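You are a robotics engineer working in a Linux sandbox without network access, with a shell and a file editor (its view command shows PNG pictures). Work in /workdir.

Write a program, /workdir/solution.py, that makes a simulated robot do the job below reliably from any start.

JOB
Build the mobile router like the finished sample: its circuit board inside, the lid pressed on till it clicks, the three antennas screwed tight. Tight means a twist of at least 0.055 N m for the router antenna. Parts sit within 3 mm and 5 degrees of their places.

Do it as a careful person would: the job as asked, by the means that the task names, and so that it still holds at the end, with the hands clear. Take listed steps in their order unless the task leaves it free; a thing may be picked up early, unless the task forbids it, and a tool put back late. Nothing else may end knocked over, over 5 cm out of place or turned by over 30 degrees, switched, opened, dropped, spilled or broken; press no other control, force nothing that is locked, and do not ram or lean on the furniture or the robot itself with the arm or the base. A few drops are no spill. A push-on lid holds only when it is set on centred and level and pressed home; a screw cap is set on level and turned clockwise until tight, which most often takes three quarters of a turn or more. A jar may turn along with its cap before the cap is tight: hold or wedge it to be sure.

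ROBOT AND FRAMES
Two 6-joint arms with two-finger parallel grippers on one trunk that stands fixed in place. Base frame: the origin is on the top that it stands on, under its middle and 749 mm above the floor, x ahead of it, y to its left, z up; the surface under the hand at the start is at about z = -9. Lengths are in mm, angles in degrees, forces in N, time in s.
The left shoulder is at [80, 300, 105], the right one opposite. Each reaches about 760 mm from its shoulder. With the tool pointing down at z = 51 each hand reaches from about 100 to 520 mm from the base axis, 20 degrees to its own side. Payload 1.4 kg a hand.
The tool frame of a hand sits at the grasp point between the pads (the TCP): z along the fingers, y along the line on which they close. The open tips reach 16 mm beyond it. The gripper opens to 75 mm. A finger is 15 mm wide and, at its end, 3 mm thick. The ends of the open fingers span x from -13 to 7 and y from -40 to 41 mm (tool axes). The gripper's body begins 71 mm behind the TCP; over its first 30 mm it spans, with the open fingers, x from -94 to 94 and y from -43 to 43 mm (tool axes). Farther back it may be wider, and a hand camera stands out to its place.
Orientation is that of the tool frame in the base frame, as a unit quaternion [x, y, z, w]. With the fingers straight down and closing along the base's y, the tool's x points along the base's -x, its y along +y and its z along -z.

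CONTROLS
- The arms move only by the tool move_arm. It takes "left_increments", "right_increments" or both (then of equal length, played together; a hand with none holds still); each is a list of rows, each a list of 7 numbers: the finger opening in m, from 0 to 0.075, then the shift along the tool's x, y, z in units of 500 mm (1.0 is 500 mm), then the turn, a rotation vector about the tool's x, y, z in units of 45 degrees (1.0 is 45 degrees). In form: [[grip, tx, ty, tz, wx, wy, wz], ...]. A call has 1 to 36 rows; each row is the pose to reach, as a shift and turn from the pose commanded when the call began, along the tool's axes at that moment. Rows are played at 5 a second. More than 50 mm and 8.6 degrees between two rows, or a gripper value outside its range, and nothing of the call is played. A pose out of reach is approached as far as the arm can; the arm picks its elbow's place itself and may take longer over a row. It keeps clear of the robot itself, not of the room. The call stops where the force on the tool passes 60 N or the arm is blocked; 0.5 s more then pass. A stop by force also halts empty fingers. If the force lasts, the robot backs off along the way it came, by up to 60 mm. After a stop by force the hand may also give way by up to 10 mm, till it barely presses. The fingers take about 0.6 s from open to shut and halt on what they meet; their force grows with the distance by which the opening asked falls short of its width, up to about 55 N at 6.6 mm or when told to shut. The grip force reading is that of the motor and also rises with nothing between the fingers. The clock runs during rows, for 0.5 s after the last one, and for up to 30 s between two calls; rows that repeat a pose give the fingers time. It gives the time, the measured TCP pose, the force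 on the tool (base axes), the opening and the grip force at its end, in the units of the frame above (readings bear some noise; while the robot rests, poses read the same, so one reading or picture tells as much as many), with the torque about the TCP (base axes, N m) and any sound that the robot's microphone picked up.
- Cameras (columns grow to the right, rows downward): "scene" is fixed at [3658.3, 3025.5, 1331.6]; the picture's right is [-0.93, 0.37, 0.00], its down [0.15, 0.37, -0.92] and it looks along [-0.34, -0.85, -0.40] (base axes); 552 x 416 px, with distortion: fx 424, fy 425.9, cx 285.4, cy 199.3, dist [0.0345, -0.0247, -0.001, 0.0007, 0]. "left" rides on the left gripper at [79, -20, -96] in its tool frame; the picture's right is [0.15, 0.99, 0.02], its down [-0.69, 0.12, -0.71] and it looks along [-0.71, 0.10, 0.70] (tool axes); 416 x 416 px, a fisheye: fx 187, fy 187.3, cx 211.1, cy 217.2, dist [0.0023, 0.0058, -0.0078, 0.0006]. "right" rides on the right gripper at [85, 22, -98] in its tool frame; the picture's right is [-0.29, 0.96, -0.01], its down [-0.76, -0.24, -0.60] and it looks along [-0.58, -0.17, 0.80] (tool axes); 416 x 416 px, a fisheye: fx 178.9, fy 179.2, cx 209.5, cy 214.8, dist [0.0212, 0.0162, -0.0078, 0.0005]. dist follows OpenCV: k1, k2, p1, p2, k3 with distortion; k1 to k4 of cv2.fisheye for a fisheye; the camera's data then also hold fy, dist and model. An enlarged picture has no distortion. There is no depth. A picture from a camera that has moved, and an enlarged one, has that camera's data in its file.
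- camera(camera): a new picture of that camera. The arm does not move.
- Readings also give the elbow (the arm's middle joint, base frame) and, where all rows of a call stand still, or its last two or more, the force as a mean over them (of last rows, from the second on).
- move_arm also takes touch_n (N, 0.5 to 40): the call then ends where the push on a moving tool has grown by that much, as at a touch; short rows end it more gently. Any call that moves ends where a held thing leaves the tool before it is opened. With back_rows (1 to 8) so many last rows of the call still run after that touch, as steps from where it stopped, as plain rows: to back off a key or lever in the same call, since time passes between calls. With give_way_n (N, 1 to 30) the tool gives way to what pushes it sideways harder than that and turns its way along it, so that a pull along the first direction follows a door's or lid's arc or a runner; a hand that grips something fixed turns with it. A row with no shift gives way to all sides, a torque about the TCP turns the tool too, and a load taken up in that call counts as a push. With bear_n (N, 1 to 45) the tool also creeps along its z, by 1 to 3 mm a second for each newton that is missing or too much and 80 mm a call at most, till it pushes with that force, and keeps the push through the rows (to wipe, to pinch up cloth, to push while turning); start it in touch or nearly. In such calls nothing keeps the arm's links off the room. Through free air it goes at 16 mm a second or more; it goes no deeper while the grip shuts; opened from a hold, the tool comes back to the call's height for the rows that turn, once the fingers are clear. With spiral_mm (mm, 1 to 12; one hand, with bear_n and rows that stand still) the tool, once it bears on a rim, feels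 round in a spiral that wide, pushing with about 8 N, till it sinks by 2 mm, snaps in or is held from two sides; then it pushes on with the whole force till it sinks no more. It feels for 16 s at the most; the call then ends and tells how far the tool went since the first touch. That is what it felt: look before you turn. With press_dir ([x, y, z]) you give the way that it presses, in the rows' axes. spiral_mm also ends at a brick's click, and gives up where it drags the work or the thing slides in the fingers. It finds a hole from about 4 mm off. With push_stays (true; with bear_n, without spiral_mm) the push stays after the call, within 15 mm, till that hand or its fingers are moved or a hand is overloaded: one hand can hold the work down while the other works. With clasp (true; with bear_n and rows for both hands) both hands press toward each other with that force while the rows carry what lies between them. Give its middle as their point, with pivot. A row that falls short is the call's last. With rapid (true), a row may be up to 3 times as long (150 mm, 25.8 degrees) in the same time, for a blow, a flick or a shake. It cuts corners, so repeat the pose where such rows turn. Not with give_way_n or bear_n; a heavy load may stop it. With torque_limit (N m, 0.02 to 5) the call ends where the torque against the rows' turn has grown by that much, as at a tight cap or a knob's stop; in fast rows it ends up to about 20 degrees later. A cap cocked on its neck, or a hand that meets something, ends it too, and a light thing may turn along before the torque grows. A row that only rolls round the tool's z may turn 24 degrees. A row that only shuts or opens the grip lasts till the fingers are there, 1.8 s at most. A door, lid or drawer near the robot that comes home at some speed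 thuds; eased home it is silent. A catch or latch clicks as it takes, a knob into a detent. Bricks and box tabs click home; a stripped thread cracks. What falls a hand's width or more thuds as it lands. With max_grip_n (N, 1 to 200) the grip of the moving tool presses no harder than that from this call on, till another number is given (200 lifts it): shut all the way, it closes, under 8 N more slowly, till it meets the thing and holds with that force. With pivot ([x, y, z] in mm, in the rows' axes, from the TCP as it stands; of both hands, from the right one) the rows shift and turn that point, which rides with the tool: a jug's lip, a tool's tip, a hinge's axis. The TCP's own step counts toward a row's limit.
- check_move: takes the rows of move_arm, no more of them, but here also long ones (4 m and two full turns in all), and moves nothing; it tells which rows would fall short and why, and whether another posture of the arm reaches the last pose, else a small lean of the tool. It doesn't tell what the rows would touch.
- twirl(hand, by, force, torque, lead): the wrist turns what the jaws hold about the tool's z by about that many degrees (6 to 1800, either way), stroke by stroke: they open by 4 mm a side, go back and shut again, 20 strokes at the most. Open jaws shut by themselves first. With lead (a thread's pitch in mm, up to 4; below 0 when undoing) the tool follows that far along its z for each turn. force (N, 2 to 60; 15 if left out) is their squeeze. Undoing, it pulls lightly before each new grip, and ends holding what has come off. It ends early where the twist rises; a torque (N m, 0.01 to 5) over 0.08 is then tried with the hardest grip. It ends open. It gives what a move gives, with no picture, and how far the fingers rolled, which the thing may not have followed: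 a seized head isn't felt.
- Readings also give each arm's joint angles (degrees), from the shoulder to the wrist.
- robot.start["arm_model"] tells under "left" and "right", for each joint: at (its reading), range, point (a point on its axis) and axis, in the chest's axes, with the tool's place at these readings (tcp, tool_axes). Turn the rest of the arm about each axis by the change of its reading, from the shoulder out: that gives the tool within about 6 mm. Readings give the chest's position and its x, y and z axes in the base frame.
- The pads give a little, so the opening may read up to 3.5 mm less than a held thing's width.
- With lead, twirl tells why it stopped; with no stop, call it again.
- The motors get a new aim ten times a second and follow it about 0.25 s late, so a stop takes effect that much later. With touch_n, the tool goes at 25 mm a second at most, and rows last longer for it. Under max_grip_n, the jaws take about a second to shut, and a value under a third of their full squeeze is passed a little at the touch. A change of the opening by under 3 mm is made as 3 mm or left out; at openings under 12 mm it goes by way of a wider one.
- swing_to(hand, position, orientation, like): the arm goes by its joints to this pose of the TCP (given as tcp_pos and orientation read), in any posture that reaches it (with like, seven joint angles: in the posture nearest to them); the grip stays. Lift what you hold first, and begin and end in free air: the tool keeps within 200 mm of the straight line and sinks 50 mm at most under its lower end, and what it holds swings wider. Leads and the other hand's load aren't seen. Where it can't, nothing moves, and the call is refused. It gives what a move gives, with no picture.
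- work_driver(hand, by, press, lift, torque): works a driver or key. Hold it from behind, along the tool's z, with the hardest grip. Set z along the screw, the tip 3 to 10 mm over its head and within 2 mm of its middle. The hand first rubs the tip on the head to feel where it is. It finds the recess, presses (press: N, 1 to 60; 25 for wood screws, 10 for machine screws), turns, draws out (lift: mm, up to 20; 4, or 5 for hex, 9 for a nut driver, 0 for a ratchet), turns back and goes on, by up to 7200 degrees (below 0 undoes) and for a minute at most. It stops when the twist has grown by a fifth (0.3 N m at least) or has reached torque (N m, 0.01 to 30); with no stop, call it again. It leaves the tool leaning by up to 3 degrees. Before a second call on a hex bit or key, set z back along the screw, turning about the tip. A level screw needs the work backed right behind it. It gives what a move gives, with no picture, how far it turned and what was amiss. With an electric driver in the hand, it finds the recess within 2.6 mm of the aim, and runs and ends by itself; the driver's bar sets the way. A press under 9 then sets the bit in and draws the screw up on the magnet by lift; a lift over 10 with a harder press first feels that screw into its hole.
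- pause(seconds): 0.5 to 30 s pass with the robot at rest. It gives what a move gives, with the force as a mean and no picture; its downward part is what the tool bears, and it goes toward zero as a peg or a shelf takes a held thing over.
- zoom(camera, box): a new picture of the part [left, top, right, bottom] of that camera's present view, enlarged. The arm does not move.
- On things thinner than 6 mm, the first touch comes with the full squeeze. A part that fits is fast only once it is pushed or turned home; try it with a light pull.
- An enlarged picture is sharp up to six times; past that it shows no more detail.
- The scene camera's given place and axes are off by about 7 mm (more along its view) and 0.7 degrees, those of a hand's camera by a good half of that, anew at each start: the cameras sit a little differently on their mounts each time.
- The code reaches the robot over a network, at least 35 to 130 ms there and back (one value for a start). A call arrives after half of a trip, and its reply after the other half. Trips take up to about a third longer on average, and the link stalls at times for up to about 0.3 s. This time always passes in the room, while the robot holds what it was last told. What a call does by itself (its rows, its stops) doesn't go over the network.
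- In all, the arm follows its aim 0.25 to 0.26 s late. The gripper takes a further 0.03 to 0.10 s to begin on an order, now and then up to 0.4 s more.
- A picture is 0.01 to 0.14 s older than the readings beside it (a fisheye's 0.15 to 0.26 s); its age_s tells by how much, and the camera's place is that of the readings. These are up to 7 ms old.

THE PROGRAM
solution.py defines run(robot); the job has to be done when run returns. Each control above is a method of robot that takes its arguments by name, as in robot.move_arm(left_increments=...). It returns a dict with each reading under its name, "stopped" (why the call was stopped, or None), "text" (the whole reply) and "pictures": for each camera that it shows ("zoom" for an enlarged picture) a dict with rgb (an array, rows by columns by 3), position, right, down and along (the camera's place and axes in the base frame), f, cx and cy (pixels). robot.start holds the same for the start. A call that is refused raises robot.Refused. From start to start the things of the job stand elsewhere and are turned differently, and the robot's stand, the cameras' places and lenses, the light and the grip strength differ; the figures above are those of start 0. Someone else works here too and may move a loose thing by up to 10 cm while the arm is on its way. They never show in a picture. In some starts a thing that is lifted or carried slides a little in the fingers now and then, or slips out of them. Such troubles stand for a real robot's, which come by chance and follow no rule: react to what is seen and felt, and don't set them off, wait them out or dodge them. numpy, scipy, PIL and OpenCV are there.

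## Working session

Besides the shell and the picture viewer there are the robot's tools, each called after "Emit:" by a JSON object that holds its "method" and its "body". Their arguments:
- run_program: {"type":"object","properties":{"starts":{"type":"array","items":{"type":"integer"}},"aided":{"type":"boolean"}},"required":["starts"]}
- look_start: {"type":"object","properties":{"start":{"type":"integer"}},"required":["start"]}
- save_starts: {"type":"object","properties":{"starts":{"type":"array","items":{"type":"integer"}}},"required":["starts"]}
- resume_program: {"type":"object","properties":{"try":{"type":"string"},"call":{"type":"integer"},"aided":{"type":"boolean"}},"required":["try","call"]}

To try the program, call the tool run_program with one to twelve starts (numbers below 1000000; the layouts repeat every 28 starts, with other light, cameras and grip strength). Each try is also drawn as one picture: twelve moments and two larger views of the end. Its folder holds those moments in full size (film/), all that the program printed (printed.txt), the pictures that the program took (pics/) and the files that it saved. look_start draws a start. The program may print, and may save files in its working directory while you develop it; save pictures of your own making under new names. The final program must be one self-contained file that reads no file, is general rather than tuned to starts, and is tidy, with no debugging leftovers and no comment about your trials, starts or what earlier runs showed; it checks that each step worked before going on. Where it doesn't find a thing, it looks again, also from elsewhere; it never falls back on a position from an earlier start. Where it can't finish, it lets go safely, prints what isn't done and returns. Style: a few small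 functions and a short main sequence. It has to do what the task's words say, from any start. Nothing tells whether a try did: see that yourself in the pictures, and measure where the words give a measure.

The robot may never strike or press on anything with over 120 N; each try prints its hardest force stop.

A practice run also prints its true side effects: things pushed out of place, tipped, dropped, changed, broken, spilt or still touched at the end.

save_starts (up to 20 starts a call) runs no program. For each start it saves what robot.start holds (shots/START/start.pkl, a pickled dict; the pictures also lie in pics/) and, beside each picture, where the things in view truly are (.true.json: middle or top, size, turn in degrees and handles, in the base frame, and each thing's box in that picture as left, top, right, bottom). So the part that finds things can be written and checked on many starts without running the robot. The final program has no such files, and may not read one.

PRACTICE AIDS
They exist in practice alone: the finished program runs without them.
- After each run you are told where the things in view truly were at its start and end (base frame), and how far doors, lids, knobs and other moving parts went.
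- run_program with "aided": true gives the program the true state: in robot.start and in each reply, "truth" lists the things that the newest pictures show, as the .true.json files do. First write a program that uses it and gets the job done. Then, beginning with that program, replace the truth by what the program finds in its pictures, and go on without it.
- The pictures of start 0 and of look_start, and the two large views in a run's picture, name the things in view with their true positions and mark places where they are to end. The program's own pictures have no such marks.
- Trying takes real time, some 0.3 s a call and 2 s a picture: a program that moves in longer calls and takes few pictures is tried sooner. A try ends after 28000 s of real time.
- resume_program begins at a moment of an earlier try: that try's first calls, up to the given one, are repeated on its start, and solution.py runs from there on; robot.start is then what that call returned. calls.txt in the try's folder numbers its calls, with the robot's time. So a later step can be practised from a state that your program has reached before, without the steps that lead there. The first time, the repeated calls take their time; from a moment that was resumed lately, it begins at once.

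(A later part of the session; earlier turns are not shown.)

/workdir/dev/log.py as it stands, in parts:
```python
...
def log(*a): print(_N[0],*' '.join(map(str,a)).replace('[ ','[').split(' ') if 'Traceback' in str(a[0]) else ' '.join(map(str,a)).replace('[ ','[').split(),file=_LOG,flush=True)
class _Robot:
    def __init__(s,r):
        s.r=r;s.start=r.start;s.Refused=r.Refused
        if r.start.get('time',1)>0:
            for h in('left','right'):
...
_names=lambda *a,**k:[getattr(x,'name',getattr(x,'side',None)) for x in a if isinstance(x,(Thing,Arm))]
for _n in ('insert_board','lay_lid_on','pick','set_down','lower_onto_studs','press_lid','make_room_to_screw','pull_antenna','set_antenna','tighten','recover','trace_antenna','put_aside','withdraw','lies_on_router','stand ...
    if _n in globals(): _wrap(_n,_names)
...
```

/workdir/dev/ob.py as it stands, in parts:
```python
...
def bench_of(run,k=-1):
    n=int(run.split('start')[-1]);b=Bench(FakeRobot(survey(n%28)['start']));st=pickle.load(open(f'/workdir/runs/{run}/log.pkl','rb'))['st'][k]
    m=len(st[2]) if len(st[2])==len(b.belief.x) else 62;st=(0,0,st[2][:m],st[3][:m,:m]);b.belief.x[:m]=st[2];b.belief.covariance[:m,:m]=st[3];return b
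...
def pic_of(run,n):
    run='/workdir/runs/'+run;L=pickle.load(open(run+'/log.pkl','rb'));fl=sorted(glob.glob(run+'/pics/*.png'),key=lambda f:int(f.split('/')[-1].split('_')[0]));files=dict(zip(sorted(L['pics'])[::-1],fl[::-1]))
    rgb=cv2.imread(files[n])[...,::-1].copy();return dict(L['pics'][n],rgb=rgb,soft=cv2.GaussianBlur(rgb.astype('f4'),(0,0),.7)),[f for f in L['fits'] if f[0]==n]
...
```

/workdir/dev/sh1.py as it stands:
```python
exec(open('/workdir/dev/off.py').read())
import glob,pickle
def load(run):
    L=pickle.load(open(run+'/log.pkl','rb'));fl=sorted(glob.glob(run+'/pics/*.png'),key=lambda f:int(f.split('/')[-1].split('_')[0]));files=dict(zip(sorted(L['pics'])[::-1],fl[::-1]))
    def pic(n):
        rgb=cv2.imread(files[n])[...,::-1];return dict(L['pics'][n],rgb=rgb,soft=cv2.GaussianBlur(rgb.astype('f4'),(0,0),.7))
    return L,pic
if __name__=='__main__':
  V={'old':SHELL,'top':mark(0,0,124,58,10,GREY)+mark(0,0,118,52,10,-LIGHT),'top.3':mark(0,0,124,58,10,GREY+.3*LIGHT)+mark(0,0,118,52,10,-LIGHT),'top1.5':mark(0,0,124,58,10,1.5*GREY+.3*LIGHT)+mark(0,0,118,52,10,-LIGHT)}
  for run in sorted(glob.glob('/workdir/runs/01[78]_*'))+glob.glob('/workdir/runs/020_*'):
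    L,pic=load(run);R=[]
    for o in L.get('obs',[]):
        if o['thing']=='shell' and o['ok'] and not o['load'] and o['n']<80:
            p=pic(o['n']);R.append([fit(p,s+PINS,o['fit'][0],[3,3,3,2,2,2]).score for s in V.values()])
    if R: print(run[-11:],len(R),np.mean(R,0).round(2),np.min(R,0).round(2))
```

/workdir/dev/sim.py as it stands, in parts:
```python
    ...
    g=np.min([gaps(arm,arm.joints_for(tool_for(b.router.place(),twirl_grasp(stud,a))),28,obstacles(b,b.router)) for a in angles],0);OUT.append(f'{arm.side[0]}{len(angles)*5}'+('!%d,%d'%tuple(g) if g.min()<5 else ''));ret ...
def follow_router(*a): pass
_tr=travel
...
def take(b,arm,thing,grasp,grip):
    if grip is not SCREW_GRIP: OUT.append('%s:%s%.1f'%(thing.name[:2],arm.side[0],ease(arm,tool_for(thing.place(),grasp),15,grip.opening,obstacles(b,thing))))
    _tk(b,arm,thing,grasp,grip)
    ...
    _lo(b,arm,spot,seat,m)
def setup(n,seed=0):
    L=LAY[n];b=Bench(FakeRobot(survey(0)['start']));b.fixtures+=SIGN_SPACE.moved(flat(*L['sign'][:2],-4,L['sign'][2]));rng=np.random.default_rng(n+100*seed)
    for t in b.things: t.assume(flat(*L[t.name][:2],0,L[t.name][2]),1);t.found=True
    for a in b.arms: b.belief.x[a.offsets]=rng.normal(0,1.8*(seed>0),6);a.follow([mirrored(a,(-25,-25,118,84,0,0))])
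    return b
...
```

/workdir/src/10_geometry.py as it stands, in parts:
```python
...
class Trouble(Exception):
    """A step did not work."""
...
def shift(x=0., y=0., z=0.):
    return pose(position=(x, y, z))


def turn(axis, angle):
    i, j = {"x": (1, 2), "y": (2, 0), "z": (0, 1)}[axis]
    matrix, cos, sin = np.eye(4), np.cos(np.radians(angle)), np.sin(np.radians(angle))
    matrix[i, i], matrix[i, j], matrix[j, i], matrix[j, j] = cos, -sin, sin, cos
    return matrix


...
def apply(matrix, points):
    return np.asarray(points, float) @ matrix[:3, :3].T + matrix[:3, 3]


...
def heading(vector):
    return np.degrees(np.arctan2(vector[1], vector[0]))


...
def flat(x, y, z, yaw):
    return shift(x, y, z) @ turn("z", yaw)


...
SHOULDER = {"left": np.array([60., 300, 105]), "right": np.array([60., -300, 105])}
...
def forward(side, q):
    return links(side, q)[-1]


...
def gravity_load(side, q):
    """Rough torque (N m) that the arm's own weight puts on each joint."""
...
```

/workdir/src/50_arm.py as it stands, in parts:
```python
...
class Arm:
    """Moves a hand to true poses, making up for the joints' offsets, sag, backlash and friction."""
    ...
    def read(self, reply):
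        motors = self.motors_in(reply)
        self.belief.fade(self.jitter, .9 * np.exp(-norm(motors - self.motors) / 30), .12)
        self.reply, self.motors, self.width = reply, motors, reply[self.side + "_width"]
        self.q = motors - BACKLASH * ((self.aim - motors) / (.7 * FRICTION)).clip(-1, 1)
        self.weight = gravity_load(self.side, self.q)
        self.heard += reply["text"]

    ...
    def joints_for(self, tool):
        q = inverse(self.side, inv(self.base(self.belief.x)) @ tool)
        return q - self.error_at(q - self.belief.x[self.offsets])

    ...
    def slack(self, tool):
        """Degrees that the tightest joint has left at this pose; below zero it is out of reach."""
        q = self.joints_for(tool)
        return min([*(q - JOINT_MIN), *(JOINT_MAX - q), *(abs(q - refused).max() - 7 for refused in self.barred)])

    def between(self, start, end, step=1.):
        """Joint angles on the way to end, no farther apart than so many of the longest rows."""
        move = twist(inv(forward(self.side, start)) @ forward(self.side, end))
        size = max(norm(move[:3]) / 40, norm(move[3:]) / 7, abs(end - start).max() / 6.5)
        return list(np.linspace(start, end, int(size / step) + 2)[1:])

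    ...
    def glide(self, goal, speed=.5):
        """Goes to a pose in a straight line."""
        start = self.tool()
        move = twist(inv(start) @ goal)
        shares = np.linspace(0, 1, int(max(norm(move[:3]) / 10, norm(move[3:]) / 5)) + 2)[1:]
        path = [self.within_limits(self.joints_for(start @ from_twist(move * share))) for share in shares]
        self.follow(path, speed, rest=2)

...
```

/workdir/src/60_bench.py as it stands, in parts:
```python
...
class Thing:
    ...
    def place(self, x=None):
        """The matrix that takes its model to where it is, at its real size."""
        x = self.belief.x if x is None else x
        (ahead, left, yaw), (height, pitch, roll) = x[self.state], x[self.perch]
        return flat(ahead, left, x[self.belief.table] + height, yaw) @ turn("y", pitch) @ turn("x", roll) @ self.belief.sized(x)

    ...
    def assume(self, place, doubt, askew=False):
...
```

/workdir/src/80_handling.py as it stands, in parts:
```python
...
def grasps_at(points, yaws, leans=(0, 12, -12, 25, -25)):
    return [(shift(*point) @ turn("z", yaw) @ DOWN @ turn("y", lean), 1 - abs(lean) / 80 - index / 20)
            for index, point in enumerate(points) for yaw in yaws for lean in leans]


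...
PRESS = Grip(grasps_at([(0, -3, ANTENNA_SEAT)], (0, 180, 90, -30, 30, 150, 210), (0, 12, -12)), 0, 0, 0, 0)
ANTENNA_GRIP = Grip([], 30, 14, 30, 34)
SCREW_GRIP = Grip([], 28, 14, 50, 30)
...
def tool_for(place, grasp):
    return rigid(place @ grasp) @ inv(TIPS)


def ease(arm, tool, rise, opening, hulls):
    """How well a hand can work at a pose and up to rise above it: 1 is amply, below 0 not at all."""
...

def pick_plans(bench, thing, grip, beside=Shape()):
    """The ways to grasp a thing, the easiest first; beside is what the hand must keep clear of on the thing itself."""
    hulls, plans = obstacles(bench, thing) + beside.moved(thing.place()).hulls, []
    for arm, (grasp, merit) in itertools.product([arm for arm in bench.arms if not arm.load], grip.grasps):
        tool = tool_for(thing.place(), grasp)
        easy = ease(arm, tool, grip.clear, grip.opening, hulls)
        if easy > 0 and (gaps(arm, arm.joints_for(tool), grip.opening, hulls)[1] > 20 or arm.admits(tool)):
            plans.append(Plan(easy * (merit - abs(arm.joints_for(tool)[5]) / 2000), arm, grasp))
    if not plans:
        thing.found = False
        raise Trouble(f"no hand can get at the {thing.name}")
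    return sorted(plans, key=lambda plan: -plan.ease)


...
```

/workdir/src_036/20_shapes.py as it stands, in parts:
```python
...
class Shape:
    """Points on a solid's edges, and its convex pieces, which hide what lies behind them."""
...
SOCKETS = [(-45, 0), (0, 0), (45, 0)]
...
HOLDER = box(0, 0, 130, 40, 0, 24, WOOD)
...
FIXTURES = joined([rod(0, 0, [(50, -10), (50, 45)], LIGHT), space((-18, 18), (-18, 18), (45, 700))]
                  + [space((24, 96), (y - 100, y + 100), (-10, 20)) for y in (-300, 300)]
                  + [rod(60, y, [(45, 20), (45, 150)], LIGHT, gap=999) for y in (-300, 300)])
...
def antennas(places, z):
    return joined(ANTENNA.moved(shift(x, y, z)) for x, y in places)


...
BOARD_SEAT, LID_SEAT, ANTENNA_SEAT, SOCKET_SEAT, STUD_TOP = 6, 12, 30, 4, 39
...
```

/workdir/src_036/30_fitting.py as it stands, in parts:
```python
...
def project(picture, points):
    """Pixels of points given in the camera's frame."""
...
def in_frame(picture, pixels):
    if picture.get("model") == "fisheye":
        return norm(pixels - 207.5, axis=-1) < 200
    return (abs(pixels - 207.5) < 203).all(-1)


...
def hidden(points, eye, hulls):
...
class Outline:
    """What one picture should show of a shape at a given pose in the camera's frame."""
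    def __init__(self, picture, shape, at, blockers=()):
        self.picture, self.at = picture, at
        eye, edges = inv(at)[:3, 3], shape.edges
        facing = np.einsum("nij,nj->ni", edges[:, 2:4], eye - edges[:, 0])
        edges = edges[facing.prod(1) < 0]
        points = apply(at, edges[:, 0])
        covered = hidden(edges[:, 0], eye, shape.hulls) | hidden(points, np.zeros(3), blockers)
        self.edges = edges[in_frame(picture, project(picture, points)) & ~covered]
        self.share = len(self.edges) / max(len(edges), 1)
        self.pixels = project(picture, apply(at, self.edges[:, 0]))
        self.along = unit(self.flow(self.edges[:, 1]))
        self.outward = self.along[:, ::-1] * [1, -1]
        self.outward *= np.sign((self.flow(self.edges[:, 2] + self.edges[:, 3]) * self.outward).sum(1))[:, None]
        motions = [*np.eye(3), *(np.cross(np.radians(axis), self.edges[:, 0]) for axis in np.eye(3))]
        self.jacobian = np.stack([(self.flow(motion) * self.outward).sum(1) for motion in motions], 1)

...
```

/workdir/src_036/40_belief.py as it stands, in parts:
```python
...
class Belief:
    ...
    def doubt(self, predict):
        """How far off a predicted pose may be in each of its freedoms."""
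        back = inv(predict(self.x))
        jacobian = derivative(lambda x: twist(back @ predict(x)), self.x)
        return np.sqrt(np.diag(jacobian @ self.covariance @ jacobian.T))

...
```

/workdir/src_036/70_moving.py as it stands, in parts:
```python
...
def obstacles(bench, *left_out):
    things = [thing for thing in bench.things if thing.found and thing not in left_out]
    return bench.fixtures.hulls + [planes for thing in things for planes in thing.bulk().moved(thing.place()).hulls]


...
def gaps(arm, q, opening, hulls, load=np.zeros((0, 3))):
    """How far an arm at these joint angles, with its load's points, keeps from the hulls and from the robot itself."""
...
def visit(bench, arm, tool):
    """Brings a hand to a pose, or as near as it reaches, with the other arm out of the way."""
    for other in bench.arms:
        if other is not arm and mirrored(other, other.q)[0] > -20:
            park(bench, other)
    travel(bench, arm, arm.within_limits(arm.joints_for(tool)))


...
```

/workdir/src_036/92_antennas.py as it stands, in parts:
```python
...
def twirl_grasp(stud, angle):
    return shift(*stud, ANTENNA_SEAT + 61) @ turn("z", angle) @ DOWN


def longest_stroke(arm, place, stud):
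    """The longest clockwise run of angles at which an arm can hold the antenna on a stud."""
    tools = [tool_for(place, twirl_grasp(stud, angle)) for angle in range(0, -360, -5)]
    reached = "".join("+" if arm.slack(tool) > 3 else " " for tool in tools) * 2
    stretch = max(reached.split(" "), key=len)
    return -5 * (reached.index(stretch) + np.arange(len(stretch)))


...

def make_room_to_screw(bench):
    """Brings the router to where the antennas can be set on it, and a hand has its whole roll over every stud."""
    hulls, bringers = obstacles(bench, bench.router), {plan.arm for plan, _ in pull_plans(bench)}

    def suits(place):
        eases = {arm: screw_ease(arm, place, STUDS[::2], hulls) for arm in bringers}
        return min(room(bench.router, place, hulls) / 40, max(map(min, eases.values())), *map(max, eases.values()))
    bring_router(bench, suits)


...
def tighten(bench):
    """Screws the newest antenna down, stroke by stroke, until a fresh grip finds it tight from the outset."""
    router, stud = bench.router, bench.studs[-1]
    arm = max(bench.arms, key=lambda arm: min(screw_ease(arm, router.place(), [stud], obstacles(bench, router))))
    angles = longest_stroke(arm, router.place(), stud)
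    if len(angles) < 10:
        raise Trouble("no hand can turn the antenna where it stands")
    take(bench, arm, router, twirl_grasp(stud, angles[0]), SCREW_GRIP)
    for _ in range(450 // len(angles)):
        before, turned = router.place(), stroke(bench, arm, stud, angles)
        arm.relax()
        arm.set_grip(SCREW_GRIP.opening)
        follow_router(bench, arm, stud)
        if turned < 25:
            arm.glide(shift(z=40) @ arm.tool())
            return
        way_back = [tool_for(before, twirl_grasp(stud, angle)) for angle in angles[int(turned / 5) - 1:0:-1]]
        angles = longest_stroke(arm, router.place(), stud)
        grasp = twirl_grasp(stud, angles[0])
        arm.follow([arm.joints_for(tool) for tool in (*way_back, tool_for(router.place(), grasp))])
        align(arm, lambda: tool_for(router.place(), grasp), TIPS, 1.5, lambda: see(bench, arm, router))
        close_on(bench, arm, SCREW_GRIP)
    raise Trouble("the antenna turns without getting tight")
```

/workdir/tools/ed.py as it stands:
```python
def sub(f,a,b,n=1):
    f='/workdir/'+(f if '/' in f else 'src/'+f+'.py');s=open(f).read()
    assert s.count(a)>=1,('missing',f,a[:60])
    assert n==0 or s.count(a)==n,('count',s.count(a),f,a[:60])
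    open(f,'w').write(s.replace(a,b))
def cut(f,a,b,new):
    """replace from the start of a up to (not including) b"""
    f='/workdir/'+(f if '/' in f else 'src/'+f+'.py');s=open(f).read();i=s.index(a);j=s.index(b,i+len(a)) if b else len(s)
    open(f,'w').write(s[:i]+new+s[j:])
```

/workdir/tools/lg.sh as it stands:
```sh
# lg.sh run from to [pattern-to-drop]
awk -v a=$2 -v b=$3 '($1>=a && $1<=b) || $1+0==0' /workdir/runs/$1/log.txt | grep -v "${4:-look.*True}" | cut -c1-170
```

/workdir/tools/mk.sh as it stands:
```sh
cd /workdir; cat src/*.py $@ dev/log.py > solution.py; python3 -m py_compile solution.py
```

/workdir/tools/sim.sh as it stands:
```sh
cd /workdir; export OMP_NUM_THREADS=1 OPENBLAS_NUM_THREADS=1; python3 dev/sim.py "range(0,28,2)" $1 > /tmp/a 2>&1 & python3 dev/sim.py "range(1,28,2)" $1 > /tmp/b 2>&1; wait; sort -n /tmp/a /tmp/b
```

```bash
cd /workdir && python3 - <<'E'
exec(open('tools/ed.py').read())
cut('92_antennas','def longest_stroke(','def make_room_to_screw','''def longest_stroke(bench, arm, stud):
    """The longest clockwise run of angles at which an arm can hold the antenna on a stud."""
    hulls = obstacles(bench, bench.router)
    tools = [tool_for(bench.router.place(), twirl_grasp(stud, angle)) for angle in range(0, -360, -5)]
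    eases = [max(0, ease(arm, tool, 0, SCREW_GRIP.opening, hulls)) * (arm.slack(tool) > 3) for tool in tools]
    reached = "".join("+" if easy > max(eases) / 3 else " " for easy in eases) * 2
    stretch = max(reached.split(" "), key=len)
    if len(stretch) < 10:
        raise Trouble("no hand can turn the antenna where it stands")
    return -5 * (reached.index(stretch) + np.arange(len(stretch)))


def screw_ease(arm, place, studs, hulls, rolls=range(-88, 89, 44)):
    """How well a hand can work over all these studs at each of these rolls."""
    outward = heading(place[:3, 3] - SHOULDER[arm.side]) - heading(place[:, 0])
    return np.array([min(ease(arm, tool_for(place, twirl_grasp(stud, outward + roll)), 12, 30, hulls) for stud in studs)
                     for roll in rolls])


def pull_plans(bench):
    """The best way to draw each antenna out of the holder, by the nearer hand if it can; the easiest first."""
    holder, best = bench.holder, []
    nearer = min(bench.arms, key=lambda arm: norm(holder.place()[:3, 3] - SHOULDER[arm.side]))
    for socket in bench.sockets:
        grip = ANTENNA_GRIP._replace(grasps=grasps_at([(*socket, SOCKET_SEAT + 56)], range(0, 360, 30)))
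        if plans := grasp_options(bench, holder, grip, HOLDER + antennas(set(bench.sockets) - {socket}, SOCKET_SEAT)):
            best.append((max(plans, key=lambda plan: plan.ease * (3 if plan.arm is nearer else 1)), socket))
    if not best:
        raise Trouble("no hand can get at the antennas")
    return sorted(best, key=lambda option: -option[0].ease)


''')
cut('92_antennas','    arm = max(bench.arms, key=lambda arm: min(screw_ease','    take(bench, arm, router','''    arm = max(bench.arms, key=lambda arm: screw_ease(arm, router.place(), [stud], obstacles(bench, router)).clip(0).sum())
    angles = longest_stroke(bench, arm, stud)
''')
sub('92_antennas','angles = longest_stroke(arm, router.place(), stud)','angles = longest_stroke(bench, arm, stud)')
cut('80_handling','def pick_plans(','    hulls, plans =','''def grasp_options(bench, thing, grip, beside):
    """The ways to grasp a thing; beside is what the hand must keep clear of on the thing itself."""
''')
sub('80_handling','''    if not plans:
        thing.found = False
''','''    return plans


def pick_plans(bench, thing, grip, beside=Shape()):
    """The ways to grasp a thing, the easiest first. If there is none, its place is in doubt."""
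    plans = grasp_options(bench, thing, grip, beside)
    if not plans:
        thing.found = False
''')
s=open('dev/sim.py').read()
s=s.replace("def setup(n,seed=0):","""Arm.bear_along=lambda s,T,n:(OUT.append('DRAG'+str((T[-1]-T[0])[:2,3].round())),s.glide(T[-1]))
def setup(n,seed=0):""")
s=s.replace("    for t in b.things: t.assume(flat(*L[t.name][:2],0,L[t.name][2]),1);t.found=True","    dx=rng.normal(0,[10,3])*(seed>0)\n    for t in b.things: t.assume(flat(*(L[t.name][:2]+dx),0,L[t.name][2]),1);t.found=True")
s=s.replace("def follow_router(*a): pass","def follow_router(b,arm,stud): b.router.assume(b.router.place()@shift(*stud)@turn('z',-18)@inv(shift(*stud)),1)")
open('dev/sim.py','w').write(s)
s=open('dev/log.py').read()
s=s.replace("'pick_up_stray')","'pick_up_stray','touch')")
open('dev/log.py','w').write(s)
E
sh tools/mk.sh; cat tools/sim.sh; timeout 560 sh tools/sim.sh 3
```

```text
cd /workdir; export OMP_NUM_THREADS=1 OPENBLAS_NUM_THREADS=1; python3 dev/sim.py "range(0,28,2)" $1 > /tmp/a 2>&1 & python3 dev/sim.py "range(1,28,2)" $1 > /tmp/b 2>&1; wait; sort -n /tmp/a /tmp/b
0 sh:l >(160,-96) bo:l li:r put0.7 sh:l >(184,-24) ho:l l240 ho:l0.9 l240 ho:l0.9 TRAVEL2(goal 26) l190 13s
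1 bo:l li:r sh:l >(304,72) ho:l l235 ho:l l235 ho:l0.8 l235 13s
2 sh:r0.5 >(256,-168) bo:r sh:r >(280,-120) li:r sh:r >(232,-48) ho:l l235 ho:l r240 ho:l put0.7 r235 17s
3 bo:r sh:r0.7 >(160,96) li:r ho:l l245 ho:l l240 ho:l l240 8s
4 bo:l0.7 li:r sh:l >(208,-24) ho:l l235 ho:l l235 ho:l l235 15s
5 bo:l li:r0.9 sh:r >(280,72) ho:l0.9 l235 ho:l l235 ho:l0.8 l235 11s
6 sh:r >(304,-72) bo:r0.8 li:r sh:l >(208,0) ho:l l235 ho:l l235 ho:l put0.7 r235 15s
7 sh:r >(328,-24) bo:r li:l sh:r >(184,0) ho:l l240 ho:l l235 ho:l l235 15s
8 sh:r >(328,-144) bo:r li:r sh:r >(208,-24) ho:l l235 ho:l l235 ho:l r235 18s
9 DRAG[43. 25.] sh:r0.9 >(328,-144) bo:l0.9 li:r sh:r >(208,-48) ho:l0.8 r240 ho:l0.4 l235 ho:l0.2 TRAVEL-3(goal 11) put0.6 r235 24s
10 bo:r li:l sh:r >(184,-24) ho:l l235 ho:l l235 ho:l r240 16s
11 sh:r >(328,0) bo:r li:l sh:r >(280,48) ho:l l235 ho:l l235 ho:l put0.8 l95 11s
12 sh:r0.7 >(160,144) bo:r li:l put0.5 ho:l l250 ho:l l250 ho:l l245 12s
13 sh:l >(160,-48) bo:l li:r0.7 put0.6 sh:l >(184,-24) ho:l l235 ho:l l235 ho:l0.8 l190 11s
14 bo:r0.5 li:r sh:l >(184,-48) ho:l l235 ho:l r235 ho:l r235 12s
15 bo:r0.8 li:r sh:l >(304,24) ho:l l235 ho:l l235 ho:l l95 12s
16 sh:l >(208,-72) bo:r li:l sh:r >(184,-48) ho:l l235 ho:l0.9 l235 ho:l0.8 r240 13s
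17 TRAVEL0(goal 0) DRAG[ 43. -25.] sh:r >(352,-96) bo:r0.9 sh:r >(328,-72) li:l sh:r >(256,0) ho:l l235 ho:l l235 ho:l l235 16s
18 bo:r li:l0.8 ho:l l235 ho:l l235 ho:l r240 9s
19 bo:r0.5 put0.5 li:r0.5 sh:r >(208,-72) ho:l r240 ho:l l235 ho:l r240 17s
20 sh:l >(304,0) bo:r li:r sh:l >(208,-24) ho:l l240 ho:l r235 ho:l r235 15s
21 bo:r sh:r >(304,-72) li:l sh:l >(208,-24) ho:l l235 ho:l l235 ho:l put0.7 r240 16s
22 bo:l li:r ho:l l240 ho:l l240 ho:l0.9 l235 10s
23 bo:r0.9 li:r sh:r >(232,24) ho:l l235 ho:l r235 ho:l put0.8 r235 11s
24 sh:l0.9 >(160,-96) bo:r li:r sh:l0.9 >(184,-72) ho:l l235 ho:l0.9 r240 ho:l r240 11s
25 sh:l >(160,24) bo:r li:r sh:r >(160,24) ho:l l245 ho:l l240 ho:l put0.8 l105 11s
26 bo:r li:l sh:r >(256,0) ho:l l240 ho:l l235 ho:l put0.7 r235 9s
27 sh:l >(328,24) bo:r li:l sh:r >(280,72) ho:l l235 ho:l l235 ho:l l235 13s
```

Emit:
{"method": "run_program", "body": {"starts": [28,30,36,37,40,41,42,43,44,45,46,47]}}

```text
start 28: the program ran to its end; ended at 1113 s after 1011 calls; force stops 0; side effects: none; picture: runs/037_start28/film.png
truly, at the start (base frame, mm): router bottom shell middle [111.0, -151.0, 11.0], turned 12.0 degrees; router circuit board middle [277.0, -19.0, 0.0], turned 51.0 degrees; router lid middle [420.0, -294.0, 1.0], turned -87.0 degrees; antenna holder middle [207.0, 168.0, 4.0], turned -123.0 degrees
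truly, at the end (base frame, mm): router bottom shell middle [196.0, -44.0, 11.0], turned -6.0 degrees; router circuit board middle [196.0, -44.0, 6.0], turned -7.0 degrees; router lid middle [196.0, -44.0, 13.0], turned -6.0 degrees; router antenna middle [198.0, -30.0, 64.0], turned -149.0 degrees; router antenna middle [155.0, -25.0, 64.0], turned 94.0 degrees; router antenna middle [240.0, -34.0, 64.0], turned -63.0 degrees; antenna holder middle [211.0, 166.0, 4.0], turned -124.0 degrees
The router is built.

start 30: the program ran to its end; ended at 1354 s after 1070 calls; force stops 0; side effects: none; picture: runs/037_start30/film.png
truly, at the start (base frame, mm): router bottom shell middle [200.0, -226.0, 19.0], turned 110.0 degrees; router circuit board middle [333.0, -19.0, 8.0], turned 96.0 degrees; router lid middle [384.0, -216.0, 8.0], turned -159.0 degrees
truly, at the end (base frame, mm): router bottom shell middle [150.0, 14.0, 19.0], turned 37.0 degrees; router lid middle [150.0, 14.0, 21.0], turned 37.0 degrees; router antenna middle [106.0, -1.0, 74.0], turned -127.0 degrees; router antenna middle [141.0, 25.0, 74.0], turned -5.0 degrees; router antenna middle [177.0, 52.0, 74.0], turned -85.0 degrees; antenna holder middle [235.0, 98.0, 11.0], turned -82.0 degrees
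lay_lid_on: the lid is not where it was
lay_lid_on: the right arm stopped: the lid slipped out
The router is built.

start 36: the program ran to its end; ended at 1140 s after 948 calls; force stops 0; side effects: none; picture: runs/037_start36/film.png
truly, at the start (base frame, mm): router bottom shell middle [312.0, -144.0, 19.0], turned -79.0 degrees; router circuit board middle [347.0, -269.0, 8.0], turned 45.0 degrees; router antenna middle [263.0, 159.0, 45.0], turned 163.0 degrees; router antenna middle [274.0, 115.0, 45.0], turned -68.0 degrees; router antenna middle [284.0, 71.0, 45.0], turned -52.0 degrees; antenna holder middle [274.0, 115.0, 11.0], turned -77.0 degrees
truly, at the end (base frame, mm): router bottom shell middle [240.0, -26.0, 19.0], turned -35.0 degrees; router circuit board middle [240.0, -25.0, 14.0], turned -35.0 degrees; router lid middle [240.0, -26.0, 21.0], turned -36.0 degrees; router antenna middle [283.0, -38.0, 71.0], turned 100.0 degrees; router antenna middle [248.0, -14.0, 71.0], turned -173.0 degrees; router antenna middle [214.0, 10.0, 71.0], turned 140.0 degrees; antenna holder middle [274.0, 115.0, 11.0], turned -77.0 degrees
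The router is built.

start 37: the program ran to its end; ended at 1200 s after 1424 calls; force stops 0; side effects: none; picture: runs/037_start37/film.png
truly, at the start (base frame, mm): router bottom shell middle [299.0, -229.0, 10.0], turned 173.0 degrees; router lid middle [252.0, -50.0, 0.0], turned 86.0 degrees
truly, at the end (base frame, mm): router bottom shell middle [257.0, -25.0, 10.0], turned -17.0 degrees; router circuit board middle [257.0, -24.0, 6.0], turned -16.0 degrees; router lid middle [257.0, -25.0, 12.0], turned -17.0 degrees; router antenna middle [222.0, 0.0, 61.0], turned 172.0 degrees; router antenna middle [300.0, -23.0, 61.0], turned -65.0 degrees; router antenna middle [261.0, -12.0, 61.0], turned 98.0 degrees; antenna holder middle [91.0, -3.0, 3.0], turned -91.0 degrees
insert_board: the left arm stopped: out of reach
The router is built.

start 40: the program ran to its end; ended at 999 s after 861 calls; force stops 0; side effects: none; picture: runs/037_start40/film.png
truly, at the start (base frame, mm): router bottom shell middle [161.0, 222.0, 18.0], turned -98.0 degrees; router circuit board middle [282.0, -86.0, 7.0], turned -129.0 degrees; router lid middle [351.0, 168.0, 8.0], turned -28.0 degrees; router antenna middle [463.0, 360.0, 45.0], turned 132.0 degrees; router antenna middle [443.0, 319.0, 45.0], turned -38.0 degrees; router antenna middle [422.0, 278.0, 45.0], turned 68.0 degrees; antenna holder middle [443.0, 319.0, 11.0], turned -117.0 degrees
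truly, at the end (base frame, mm): router bottom shell middle [161.0, 222.0, 18.0], turned -98.0 degrees; router circuit board middle [282.0, -86.0, 7.0], turned -129.0 degrees; router lid middle [351.0, 168.0, 8.0], turned -28.0 degrees; router antenna middle [463.0, 360.0, 45.0], turned 132.0 degrees; router antenna middle [443.0, 319.0, 45.0], turned -38.0 degrees; router antenna middle [422.0, 278.0, 45.0], turned 68.0 degrees; antenna holder middle [443.0, 319.0, 11.0], turned -117.0 degrees
survey: the holder is nowhere to be seen
survey: the holder is nowhere to be seen
survey: the holder is nowhere to be seen
survey: the holder is nowhere to be seen
survey: the holder is nowhere to be seen
survey: the holder is nowhere to be seen
survey: the holder is nowhere to be seen
survey: the holder is nowhere to be seen
Not done: survey, insert_board, lay_lid_on, press_lid, make_room_to_screw, set_antenna, tighten, set_antenna, tighten, set_antenna, tighten

start 41: the program ran to its end; ended at 1169 s after 1123 calls; force stops 0; side effects: none; picture: runs/037_start41/film.png
truly, at the start (base frame, mm): router circuit board middle [317.0, 52.0, 1.0], turned -4.0 degrees; router lid middle [238.0, -182.0, 1.0], turned 169.0 degrees; antenna holder middle [164.0, 133.0, 5.0], turned -109.0 degrees
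truly, at the end (base frame, mm): router bottom shell middle [241.0, 21.0, 13.0], turned 12.0 degrees; router circuit board middle [240.0, 21.0, 7.0], turned 13.0 degrees; router lid middle [241.0, 21.0, 14.0], turned 12.0 degrees; router antenna middle [281.0, 45.0, 68.0], turned 26.0 degrees; router antenna middle [194.0, 26.0, 68.0], turned -74.0 degrees; router antenna middle [238.0, 35.0, 68.0], turned 11.0 degrees; antenna holder middle [166.0, 132.0, 5.0], turned -109.0 degrees
insert_board: the left arm stopped: the shell slipped out
insert_board: the board is not where it was
insert_board: the board has slid to the finger tips
The router is built.

start 42: the program ran to its end; ended at 979 s after 770 calls; force stops 0; side effects: none; picture: runs/037_start42/film.png
truly, at the start (base frame, mm): router bottom shell middle [245.0, -64.0, 19.0], turned 135.0 degrees; router circuit board middle [295.0, -306.0, 8.0], turned 5.0 degrees; router lid middle [438.0, -32.0, 8.0], turned 119.0 degrees; antenna holder middle [205.0, 104.0, 11.0], turned -69.0 degrees
truly, at the end (base frame, mm): router bottom shell middle [162.0, 10.0, 19.0], turned -88.0 degrees; router circuit board middle [162.0, 10.0, 14.0], turned -88.0 degrees; router lid middle [162.0, 10.0, 20.0], turned -88.0 degrees; router antenna middle [177.0, -31.0, 70.0], turned -141.0 degrees; router antenna middle [176.0, 10.0, 70.0], turned -117.0 degrees; router antenna middle [174.0, 51.0, 70.0], turned -131.0 degrees; antenna holder middle [205.0, 104.0, 11.0], turned -69.0 degrees
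The router is built.

start 43: the program ran to its end; ended at 1086 s after 884 calls; force stops 0; side effects: none; picture: runs/037_start43/film.png
truly, at the start (base frame, mm): router bottom shell middle [346.0, -31.0, 14.0], turned -1.0 degrees; router circuit board middle [312.0, -209.0, 3.0], turned 25.0 degrees; router lid middle [138.0, -29.0, 4.0], turned 72.0 degrees; router antenna middle [309.0, 173.0, 40.0], turned -70.0 degrees; router antenna middle [272.0, 145.0, 40.0], turned -67.0 degrees; router antenna middle [236.0, 117.0, 40.0], turned 111.0 degrees; antenna holder middle [272.0, 145.0, 7.0], turned -142.0 degrees
truly, at the end (base frame, mm): router bottom shell middle [235.0, -5.0, 14.0], turned -4.0 degrees; router circuit board middle [235.0, -5.0, 9.0], turned -4.0 degrees; router lid middle [235.0, -5.0, 16.0], turned -4.0 degrees; router antenna middle [236.0, 9.0, 67.0], turned -178.0 degrees; router antenna middle [193.0, 12.0, 67.0], turned 50.0 degrees; router antenna middle [278.0, 6.0, 67.0], turned 108.0 degrees; antenna holder middle [274.0, 144.0, 7.0], turned -142.0 degrees
The router is built.

start 44: the program ran to its end; ended at 1118 s after 933 calls; force stops 0; side effects: none; picture: runs/037_start44/film.png
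truly, at the start (base frame, mm): router circuit board middle [382.0, -285.0, 4.0], turned -85.0 degrees; router lid middle [373.0, -23.0, 5.0], turned -114.0 degrees; antenna holder middle [167.0, 138.0, 8.0], turned -56.0 degrees
truly, at the end (base frame, mm): router bottom shell middle [185.0, -56.0, 15.0], turned -36.0 degrees; router circuit board middle [186.0, -55.0, 10.0], turned -37.0 degrees; router lid middle [185.0, -56.0, 17.0], turned -37.0 degrees; router antenna middle [227.0, -69.0, 66.0], turned 160.0 degrees; router antenna middle [161.0, -20.0, 66.0], turned 47.0 degrees; router antenna middle [194.0, -45.0, 66.0], turned -61.0 degrees; antenna holder middle [169.0, 135.0, 8.0], turned -56.0 degrees
The router is built.

start 45: the program ran to its end; ended at 1098 s after 934 calls; force stops 0; side effects: none; picture: runs/037_start45/film.png
truly, at the start (base frame, mm): 
truly, at the end (base frame, mm): router bottom shell middle [263.0, 33.0, 14.0], turned -150.0 degrees; router circuit board middle [262.0, 33.0, 8.0], turned -149.0 degrees; router lid middle [263.0, 33.0, 15.0], turned -150.0 degrees; router antenna middle [233.0, -1.0, 67.0], turned 98.0 degrees; router antenna middle [270.0, 21.0, 67.0], turned 178.0 degrees; router antenna middle [307.0, 43.0, 67.0], turned 95.0 degrees; antenna holder middle [174.0, 60.0, 6.0], turned -128.0 degrees
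The router is built.

start 46: the program ran to its end; ended at 1164 s after 1064 calls; force stops 0; side effects: none; picture: runs/037_start46/film.png
truly, at the start (base frame, mm): router bottom shell middle [208.0, -13.0, 19.0], turned 7.0 degrees; router circuit board middle [315.0, -181.0, 7.0], turned -122.0 degrees; router lid middle [173.0, -173.0, 8.0], turned -32.0 degrees; router antenna middle [271.0, 255.0, 46.0], turned -159.0 degrees; router antenna middle [277.0, 207.0, 46.0], turned -48.0 degrees; router antenna middle [284.0, 160.0, 46.0], turned -26.0 degrees; antenna holder middle [277.0, 207.0, 11.0], turned -83.0 degrees
truly, at the end (base frame, mm): router bottom shell middle [202.0, -1.0, 19.0], turned -18.0 degrees; router circuit board middle [202.0, -1.0, 14.0], turned -18.0 degrees; router lid middle [202.0, -1.0, 21.0], turned -18.0 degrees; router antenna middle [249.0, -1.0, 75.0], turned 2.0 degrees; router antenna middle [207.0, 13.0, 75.0], turned 41.0 degrees; router antenna middle [164.0, 27.0, 75.0], turned 48.0 degrees; antenna holder middle [278.0, 208.0, 11.0], turned -83.0 degrees
The router is built.

start 47: the program ran to its end; ended at 1353 s after 1114 calls; force stops 0; side effects: none; picture: runs/037_start47/film.png
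truly, at the start (base frame, mm): router bottom shell middle [300.0, -209.0, 15.0], turned -7.0 degrees; router lid middle [363.0, 88.0, 4.0], turned -63.0 degrees; antenna holder middle [198.0, 124.0, 7.0], turned -35.0 degrees
truly, at the end (base frame, mm): router bottom shell middle [300.0, -209.0, 15.0], turned -7.0 degrees; router circuit board middle [125.0, -98.0, 4.0], turned 111.0 degrees; router lid middle [363.0, 88.0, 4.0], turned -63.0 degrees; antenna holder middle [198.0, 124.0, 7.0], turned -35.0 degrees
survey: the holder is nowhere to be seen
survey: the holder is nowhere to be seen
survey: the holder is nowhere to be seen
survey: the holder is nowhere to be seen
survey: the holder is nowhere to be seen
survey: the holder is nowhere to be seen
survey: the holder is nowhere to be seen
survey: the holder is nowhere to be seen
Not done: survey, insert_board, lay_lid_on, press_lid, make_room_to_screw, set_antenna, tighten, set_antenna, tighten, set_antenna, tighten
```

```bash
cd /workdir && python3 - <<'E'
import pickle
from collections import defaultdict
for s in (40,47):
    L=pickle.load(open(f'runs/037_start{s}/log.pkl','rb'))
    d=defaultdict(list);looks={o['n'] for o in L['obs']}
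    for f in L['fits']:
        if 11<f[0]<140 and f[0] not in looks: d[f[0]].append((round(float(f[3]),2),len(f[1])))
    print(s,{k:max(v) for k,v in d.items()});print([n for n,p in L['pics'].items() if p.get('model')=='fisheye'][:14])
E
python3 tools/sum.py 037 3 | grep -v nowhere
```

```text
40 {13: (0.87, 238), 14: (1.0, 213), 15: (1.0, 213), 18: (0.89, 226), 20: (0.99, 210), 21: (1.0, 210), 22: (0.87, 340), 30: (1.0, 205), 31: (1.0, 205), 56: (1.0, 210), 57: (0.99, 210), 60: (0.95, 416), 70: (1.0, 211), 71: (1.0, 211), 83: (0.99, 212), 84: (0.99, 212), 88: (0.96, 213), 89: (0.97, 213), 103: (1.0, 213), 104: (1.0, 213), 132: (0.99, 216), 133: (0.98, 216)}
[12, 17, 24, 27, 34, 38, 40, 43, 46, 49, 53, 59, 63, 67]
47 {13: (0.86, 405), 14: (0.85, 238), 15: (0.51, 64), 18: (0.8, 226), 20: (0.98, 212), 21: (0.98, 212), 25: (0.96, 216), 26: (0.95, 216), 29: (0.97, 205), 30: (0.96, 205), 31: (0.52, 20), 34: (0.97, 207), 35: (0.97, 207), 42: (1.0, 215), 43: (1.0, 215), 44: (0.9, 336), 48: (1.0, 215), 49: (0.99, 215), 65: (0.91, 215), 66: (0.91, 215), 71: (0.94, 214), 72: (0.94, 214), 81: (0.97, 213), 82: (0.95, 213), 88: (0.89, 214), 89: (0.9, 214), 95: (0.95, 216), 96: (0.96, 216), 103: (0.96, 216), 104: (0.96, 216), 109: (0.97, 195), 110: (0.97, 195), 113: (0.97, 207), 114: (0.97, 207), 128: (0.98, 211), 129: (0.98, 211), 133: (0.99, 215), 134: (1.0, 214), 137: (0.97, 211), 138: (0.97, 211)}
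[12, 17, 23, 28, 33, 38, 40, 46, 51, 55, 59, 62, 69, 75]
28 calls 1011 dips 5 unaligned 1 moves 2 free 5 low b0.76 s0.87 l1.00 s0.57 h0.89 m0.57 l1100:[13,21][16,17] l1100:[26,24][18,27] l1104:[13,15][16,21]
     304 slid 1.00 [-3  1  2  2  1]
30 calls 1070 dips 5 unaligned 0 moves 3 free 6 low b0.74 s0.83 l0.99 s0.68 h0.83 m0.56 l1336:[12,20][11,21,25] l1328:[15,26][19,24] r1334:[5,18][21,22]
     214 TROUBLE the lid is not where it was
     248 move_arm 226.8 ['heard: thud', 'stopped in row 10 (right hand): the held thing left the tool; the commande
     248 TROUBLE the right arm stopped: the lid slipped out
36 calls 948 dips 5 unaligned 0 moves 2 free 8 low s0.82 b0.91 s0.67 l0.99 h0.92 m0.73 l1232:[15,19][22,27] l1230:[22,29][25,31] r1240:[19,25][14,24]
     214 slid 0.95 [-2  0 -6  0  8]
37 calls 1424 dips 5 unaligned 0 moves 2 free 8 low l1.00 s0.88 s0.58 b0.62 h0.77 m0.80 l1016:[17,17][14,16] r1010:[19,21][27,31] r1016:[25,28][15,15]
     238 TROUBLE the left arm stopped: out of reach
40 calls 861 dips 0 unaligned 0 moves 0 free 0 low l0.94 b0.79 s0.80 s0.94 m1.00
41 calls 1123 dips 5 unaligned 1 moves 3 free 6 low l1.00 s0.55 b0.77 s0.87 h0.94 m0.31 l954:[37,32][25,32] l944:[3,8][5,19,23] l954:[29,27][19,32]
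     145 TROUBLE the left arm stopped: the shell slipped out
     182 slid 0.84 [ 1  0 -2  0 -4]
     193 TROUBLE the board is not where it was
42 calls 770 dips 5 unaligned 0 moves 1 free 6 low s0.55 s0.83 b0.79 l0.98 h0.88 m0.72 l1000:[12,15][10,18,13] l1002:[17,15][13,15] r1004:[14,15][13,17]
43 calls 884 dips 5 unaligned 0 moves 1 free 8 low s0.85 l0.98 b0.74 s0.75 h0.95 m0.72 l1212:[24,30][16,23] l1210:[16,22][19,23] r1210:[20,22][19,24]
     93 slid 0.91 [ 0  0 -5 -1  0]
44 calls 933 dips 5 unaligned 0 moves 2 free 6 low s0.75 s0.88 b0.82 l1.00 h0.90 m0.63 l1104:[14,35][37,34] l1118:[25,33][30,34] r1108:[30,29][6,16,20]
45 calls 934 dips 5 unaligned 0 moves 3 free 5 low s0.79 l0.96 s0.78 b0.83 h0.85 m0.71 l1066:[20,24][10,17,16] l1064:[18,26][23,23] l1062:[11,24][22,26]
46 calls 1064 dips 5 unaligned 0 moves 0 free 7 low s0.70 s0.68 b0.74 l0.86 h0.78 m0.57 l1322:[21,19][15,21] l1312:[11,17][20,25] l1316:[20,20][19,19]
47 calls 1114 dips 0 unaligned 0 moves 0 free 0 low l0.58 b0.78 s0.86 s0.86 m1.00
```

```bash
cd /workdir && cat > dev/t.py <<'E'
exec(open('/workdir/dev/ob.py').read())
for run,n in(('037_start40',14),('037_start47',20),('037_start47',42)):
    p,F=pic_of(run,n);f=max(F,key=lambda f:f[3]);print(round(Outline(p,HOLDER+antennas(SOCKETS,SOCKET_SEAT),f[4]).share,2),end=' ')
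print()
E
python3 dev/t.py; python3 - <<'E'
exec(open('/workdir/tools/ed.py').read())
sub('30_fitting','''        points = apply(at, edges[:, 0])
        covered = hidden(edges[:, 0], eye, shape.hulls) | hidden(points, np.zeros(3), blockers)
        self.edges = edges[in_frame(picture, project(picture, points)) & ~covered]
        self.share = len(self.edges) / max(len(edges), 1)
''','''        edges = edges[~hidden(edges[:, 0], eye, shape.hulls)]
        points = apply(at, edges[:, 0])
        self.edges = edges[in_frame(picture, project(picture, points)) & ~hidden(points, np.zeros(3), blockers)]
        self.share = len(self.edges) / max(len(edges), 1)
''')
E
sh tools/mk.sh; python3 dev/t.py; sh tools/lg.sh 037_start37 56 330 | grep -v 'stroke\|press' | head -40; echo; sh tools/lg.sh 037_start45 40 110 | head -12
```

```text
0.58 0.58 0.58 
1.0 1.0 1.0 
113 >> insert_board []
113 sample [393 188 -90] board [ 90 -161 -30] lid [260 -44 87] holder [99 3 91] shell [311 -222 174] scale [0.96 -8.58]
237 >> touch ['left', 'board']
238 move_arm 146.1 ["left hand out of reach, approached as far as the arm can: row 14 (row 14: the arm would meet the robot's body; short by 22.0 mm and 0.0 degrees)"]
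238 TROUBLE the left arm stopped: out of reach
238 >> recover []
249 >> insert_board []
249 sample [392 189 -90] board [ 89 -161 -29] lid [260 -43 87] holder [98 4 91] shell [310 -221 174] scale [0.96 -9.18]

87 >> insert_board []
87 sample [395 116 -87] board [186 -331 -110] lid [167 -107 108] holder [167 63 -126] shell [366 -95 -107] scale [1.02 -6.14]
92 >> pick ['shell']
100 aligned 2 calls 3 [-0.1 -0.4 -1.4 0.2 0.2 0.1]
106 aligned 1 calls 5 [-0.3 0. -1.6 0.2 -0.1 0.1]
110 measure 0.72 [-0.3 -0.4 -0.1 0. 0. 0.2]
110 >> set_down ['right']
```

```bash
cd /workdir && sh tools/lg.sh 037_start37 250 420 NONE | grep -v 'stroke\|press\|aligned' | head -16; cat > dev/t.py <<'E'
exec(open('/workdir/dev/ob.py').read())
run='037_start37';L=pickle.load(open(f'runs/{run}/log.pkl','rb'));st=L['st']
k=[i for i,s in enumerate(st) if s[0]=='touch'][0]
b=bench_of(run,k)
for t in b.things: t.found=True
arm=b.arms[0];m=[m for m in L['mov'] if m['n']<238 and m['side']=='left'][-1];arm.q=m['q'];arm.weight=gravity_load('left',arm.q);b.arms[1].q=np.array([-25,-25,118,84,0,0.])
Arm.admits=lambda s,t:gaps(s,s.joints_for(t),0,FIXTURES.hulls)[1]>-18
pads = grasps_at([(0,-8,17),(-39,-8,5.5),(44,-8,2.5)], range(0, 360, 30))
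e,a,g=pick_plans(b,b.board,PRESS._replace(grasps=pads))[0];print(e,a.side,g[:3,3],arm.q.round())
def fol(s,path,*a,**k):
    H=obstacles(b);P=[s.q,*path]
    for i,q in enumerate(x for s_,e in zip(P,P[1:]) for x in s.between(s_,e,.8)):
        if i%2==0 and i>7: print(i,q.round(),forward('left',q)[:3,3].round(),np.round(gaps(s,q,0,H)))
Arm.follow=fol;arm.grip=0
visit(b,a,shift(z=30)@tool_for(b.board.place(),g))
E
python3 dev/t.py
```

```text
376 >> touch ['left', 'board']
378 look l board True 0.62/111 [ 89 -161 -30] d [0. -0. -0.]
380 look l board True 0.63/101 [ 89 -161 -30] d [0. 0.1 -0.1]
382 look l board True 0.68/109 [ 89 -161 -30] d [-0. 0. 0.]
386 look l board True 0.86/170 [ 90 -126 -29] d [0.4 -2.2 0.1]
407 >> pick ['shell']
411 look r shell True 0.94/318 [311 -221 175] d [0.3 0.1 0.1]
413 look r shell True 0.95/318 [311 -221 174] d [0. -0. -0.1]
415 look r shell True 0.91/305 [311 -221 174] d [-0. -0. -0.]
417 look r shell True 0.90/304 [311 -221 174] d [-0. 0. -0.]
0.5887545501227748 left [-39.   -8.    5.5] [-50.  -0.  75.  84.  -0. -70.]
8 [-77.  31.  64.  80.   2. -84.] [ 109. -123.  131.] [61. 56.]
10 [-83.  38.  60.  80.   3. -87.] [  65. -142.  100.] [43. 30.]
12 [-86.  41.  60.  79.   3. -89.] [  42. -148.   77.] [32. 19.]
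14 [-86.  41.  65.  73.   3. -89.] [  42. -148.   52.] [20. 19.]
```

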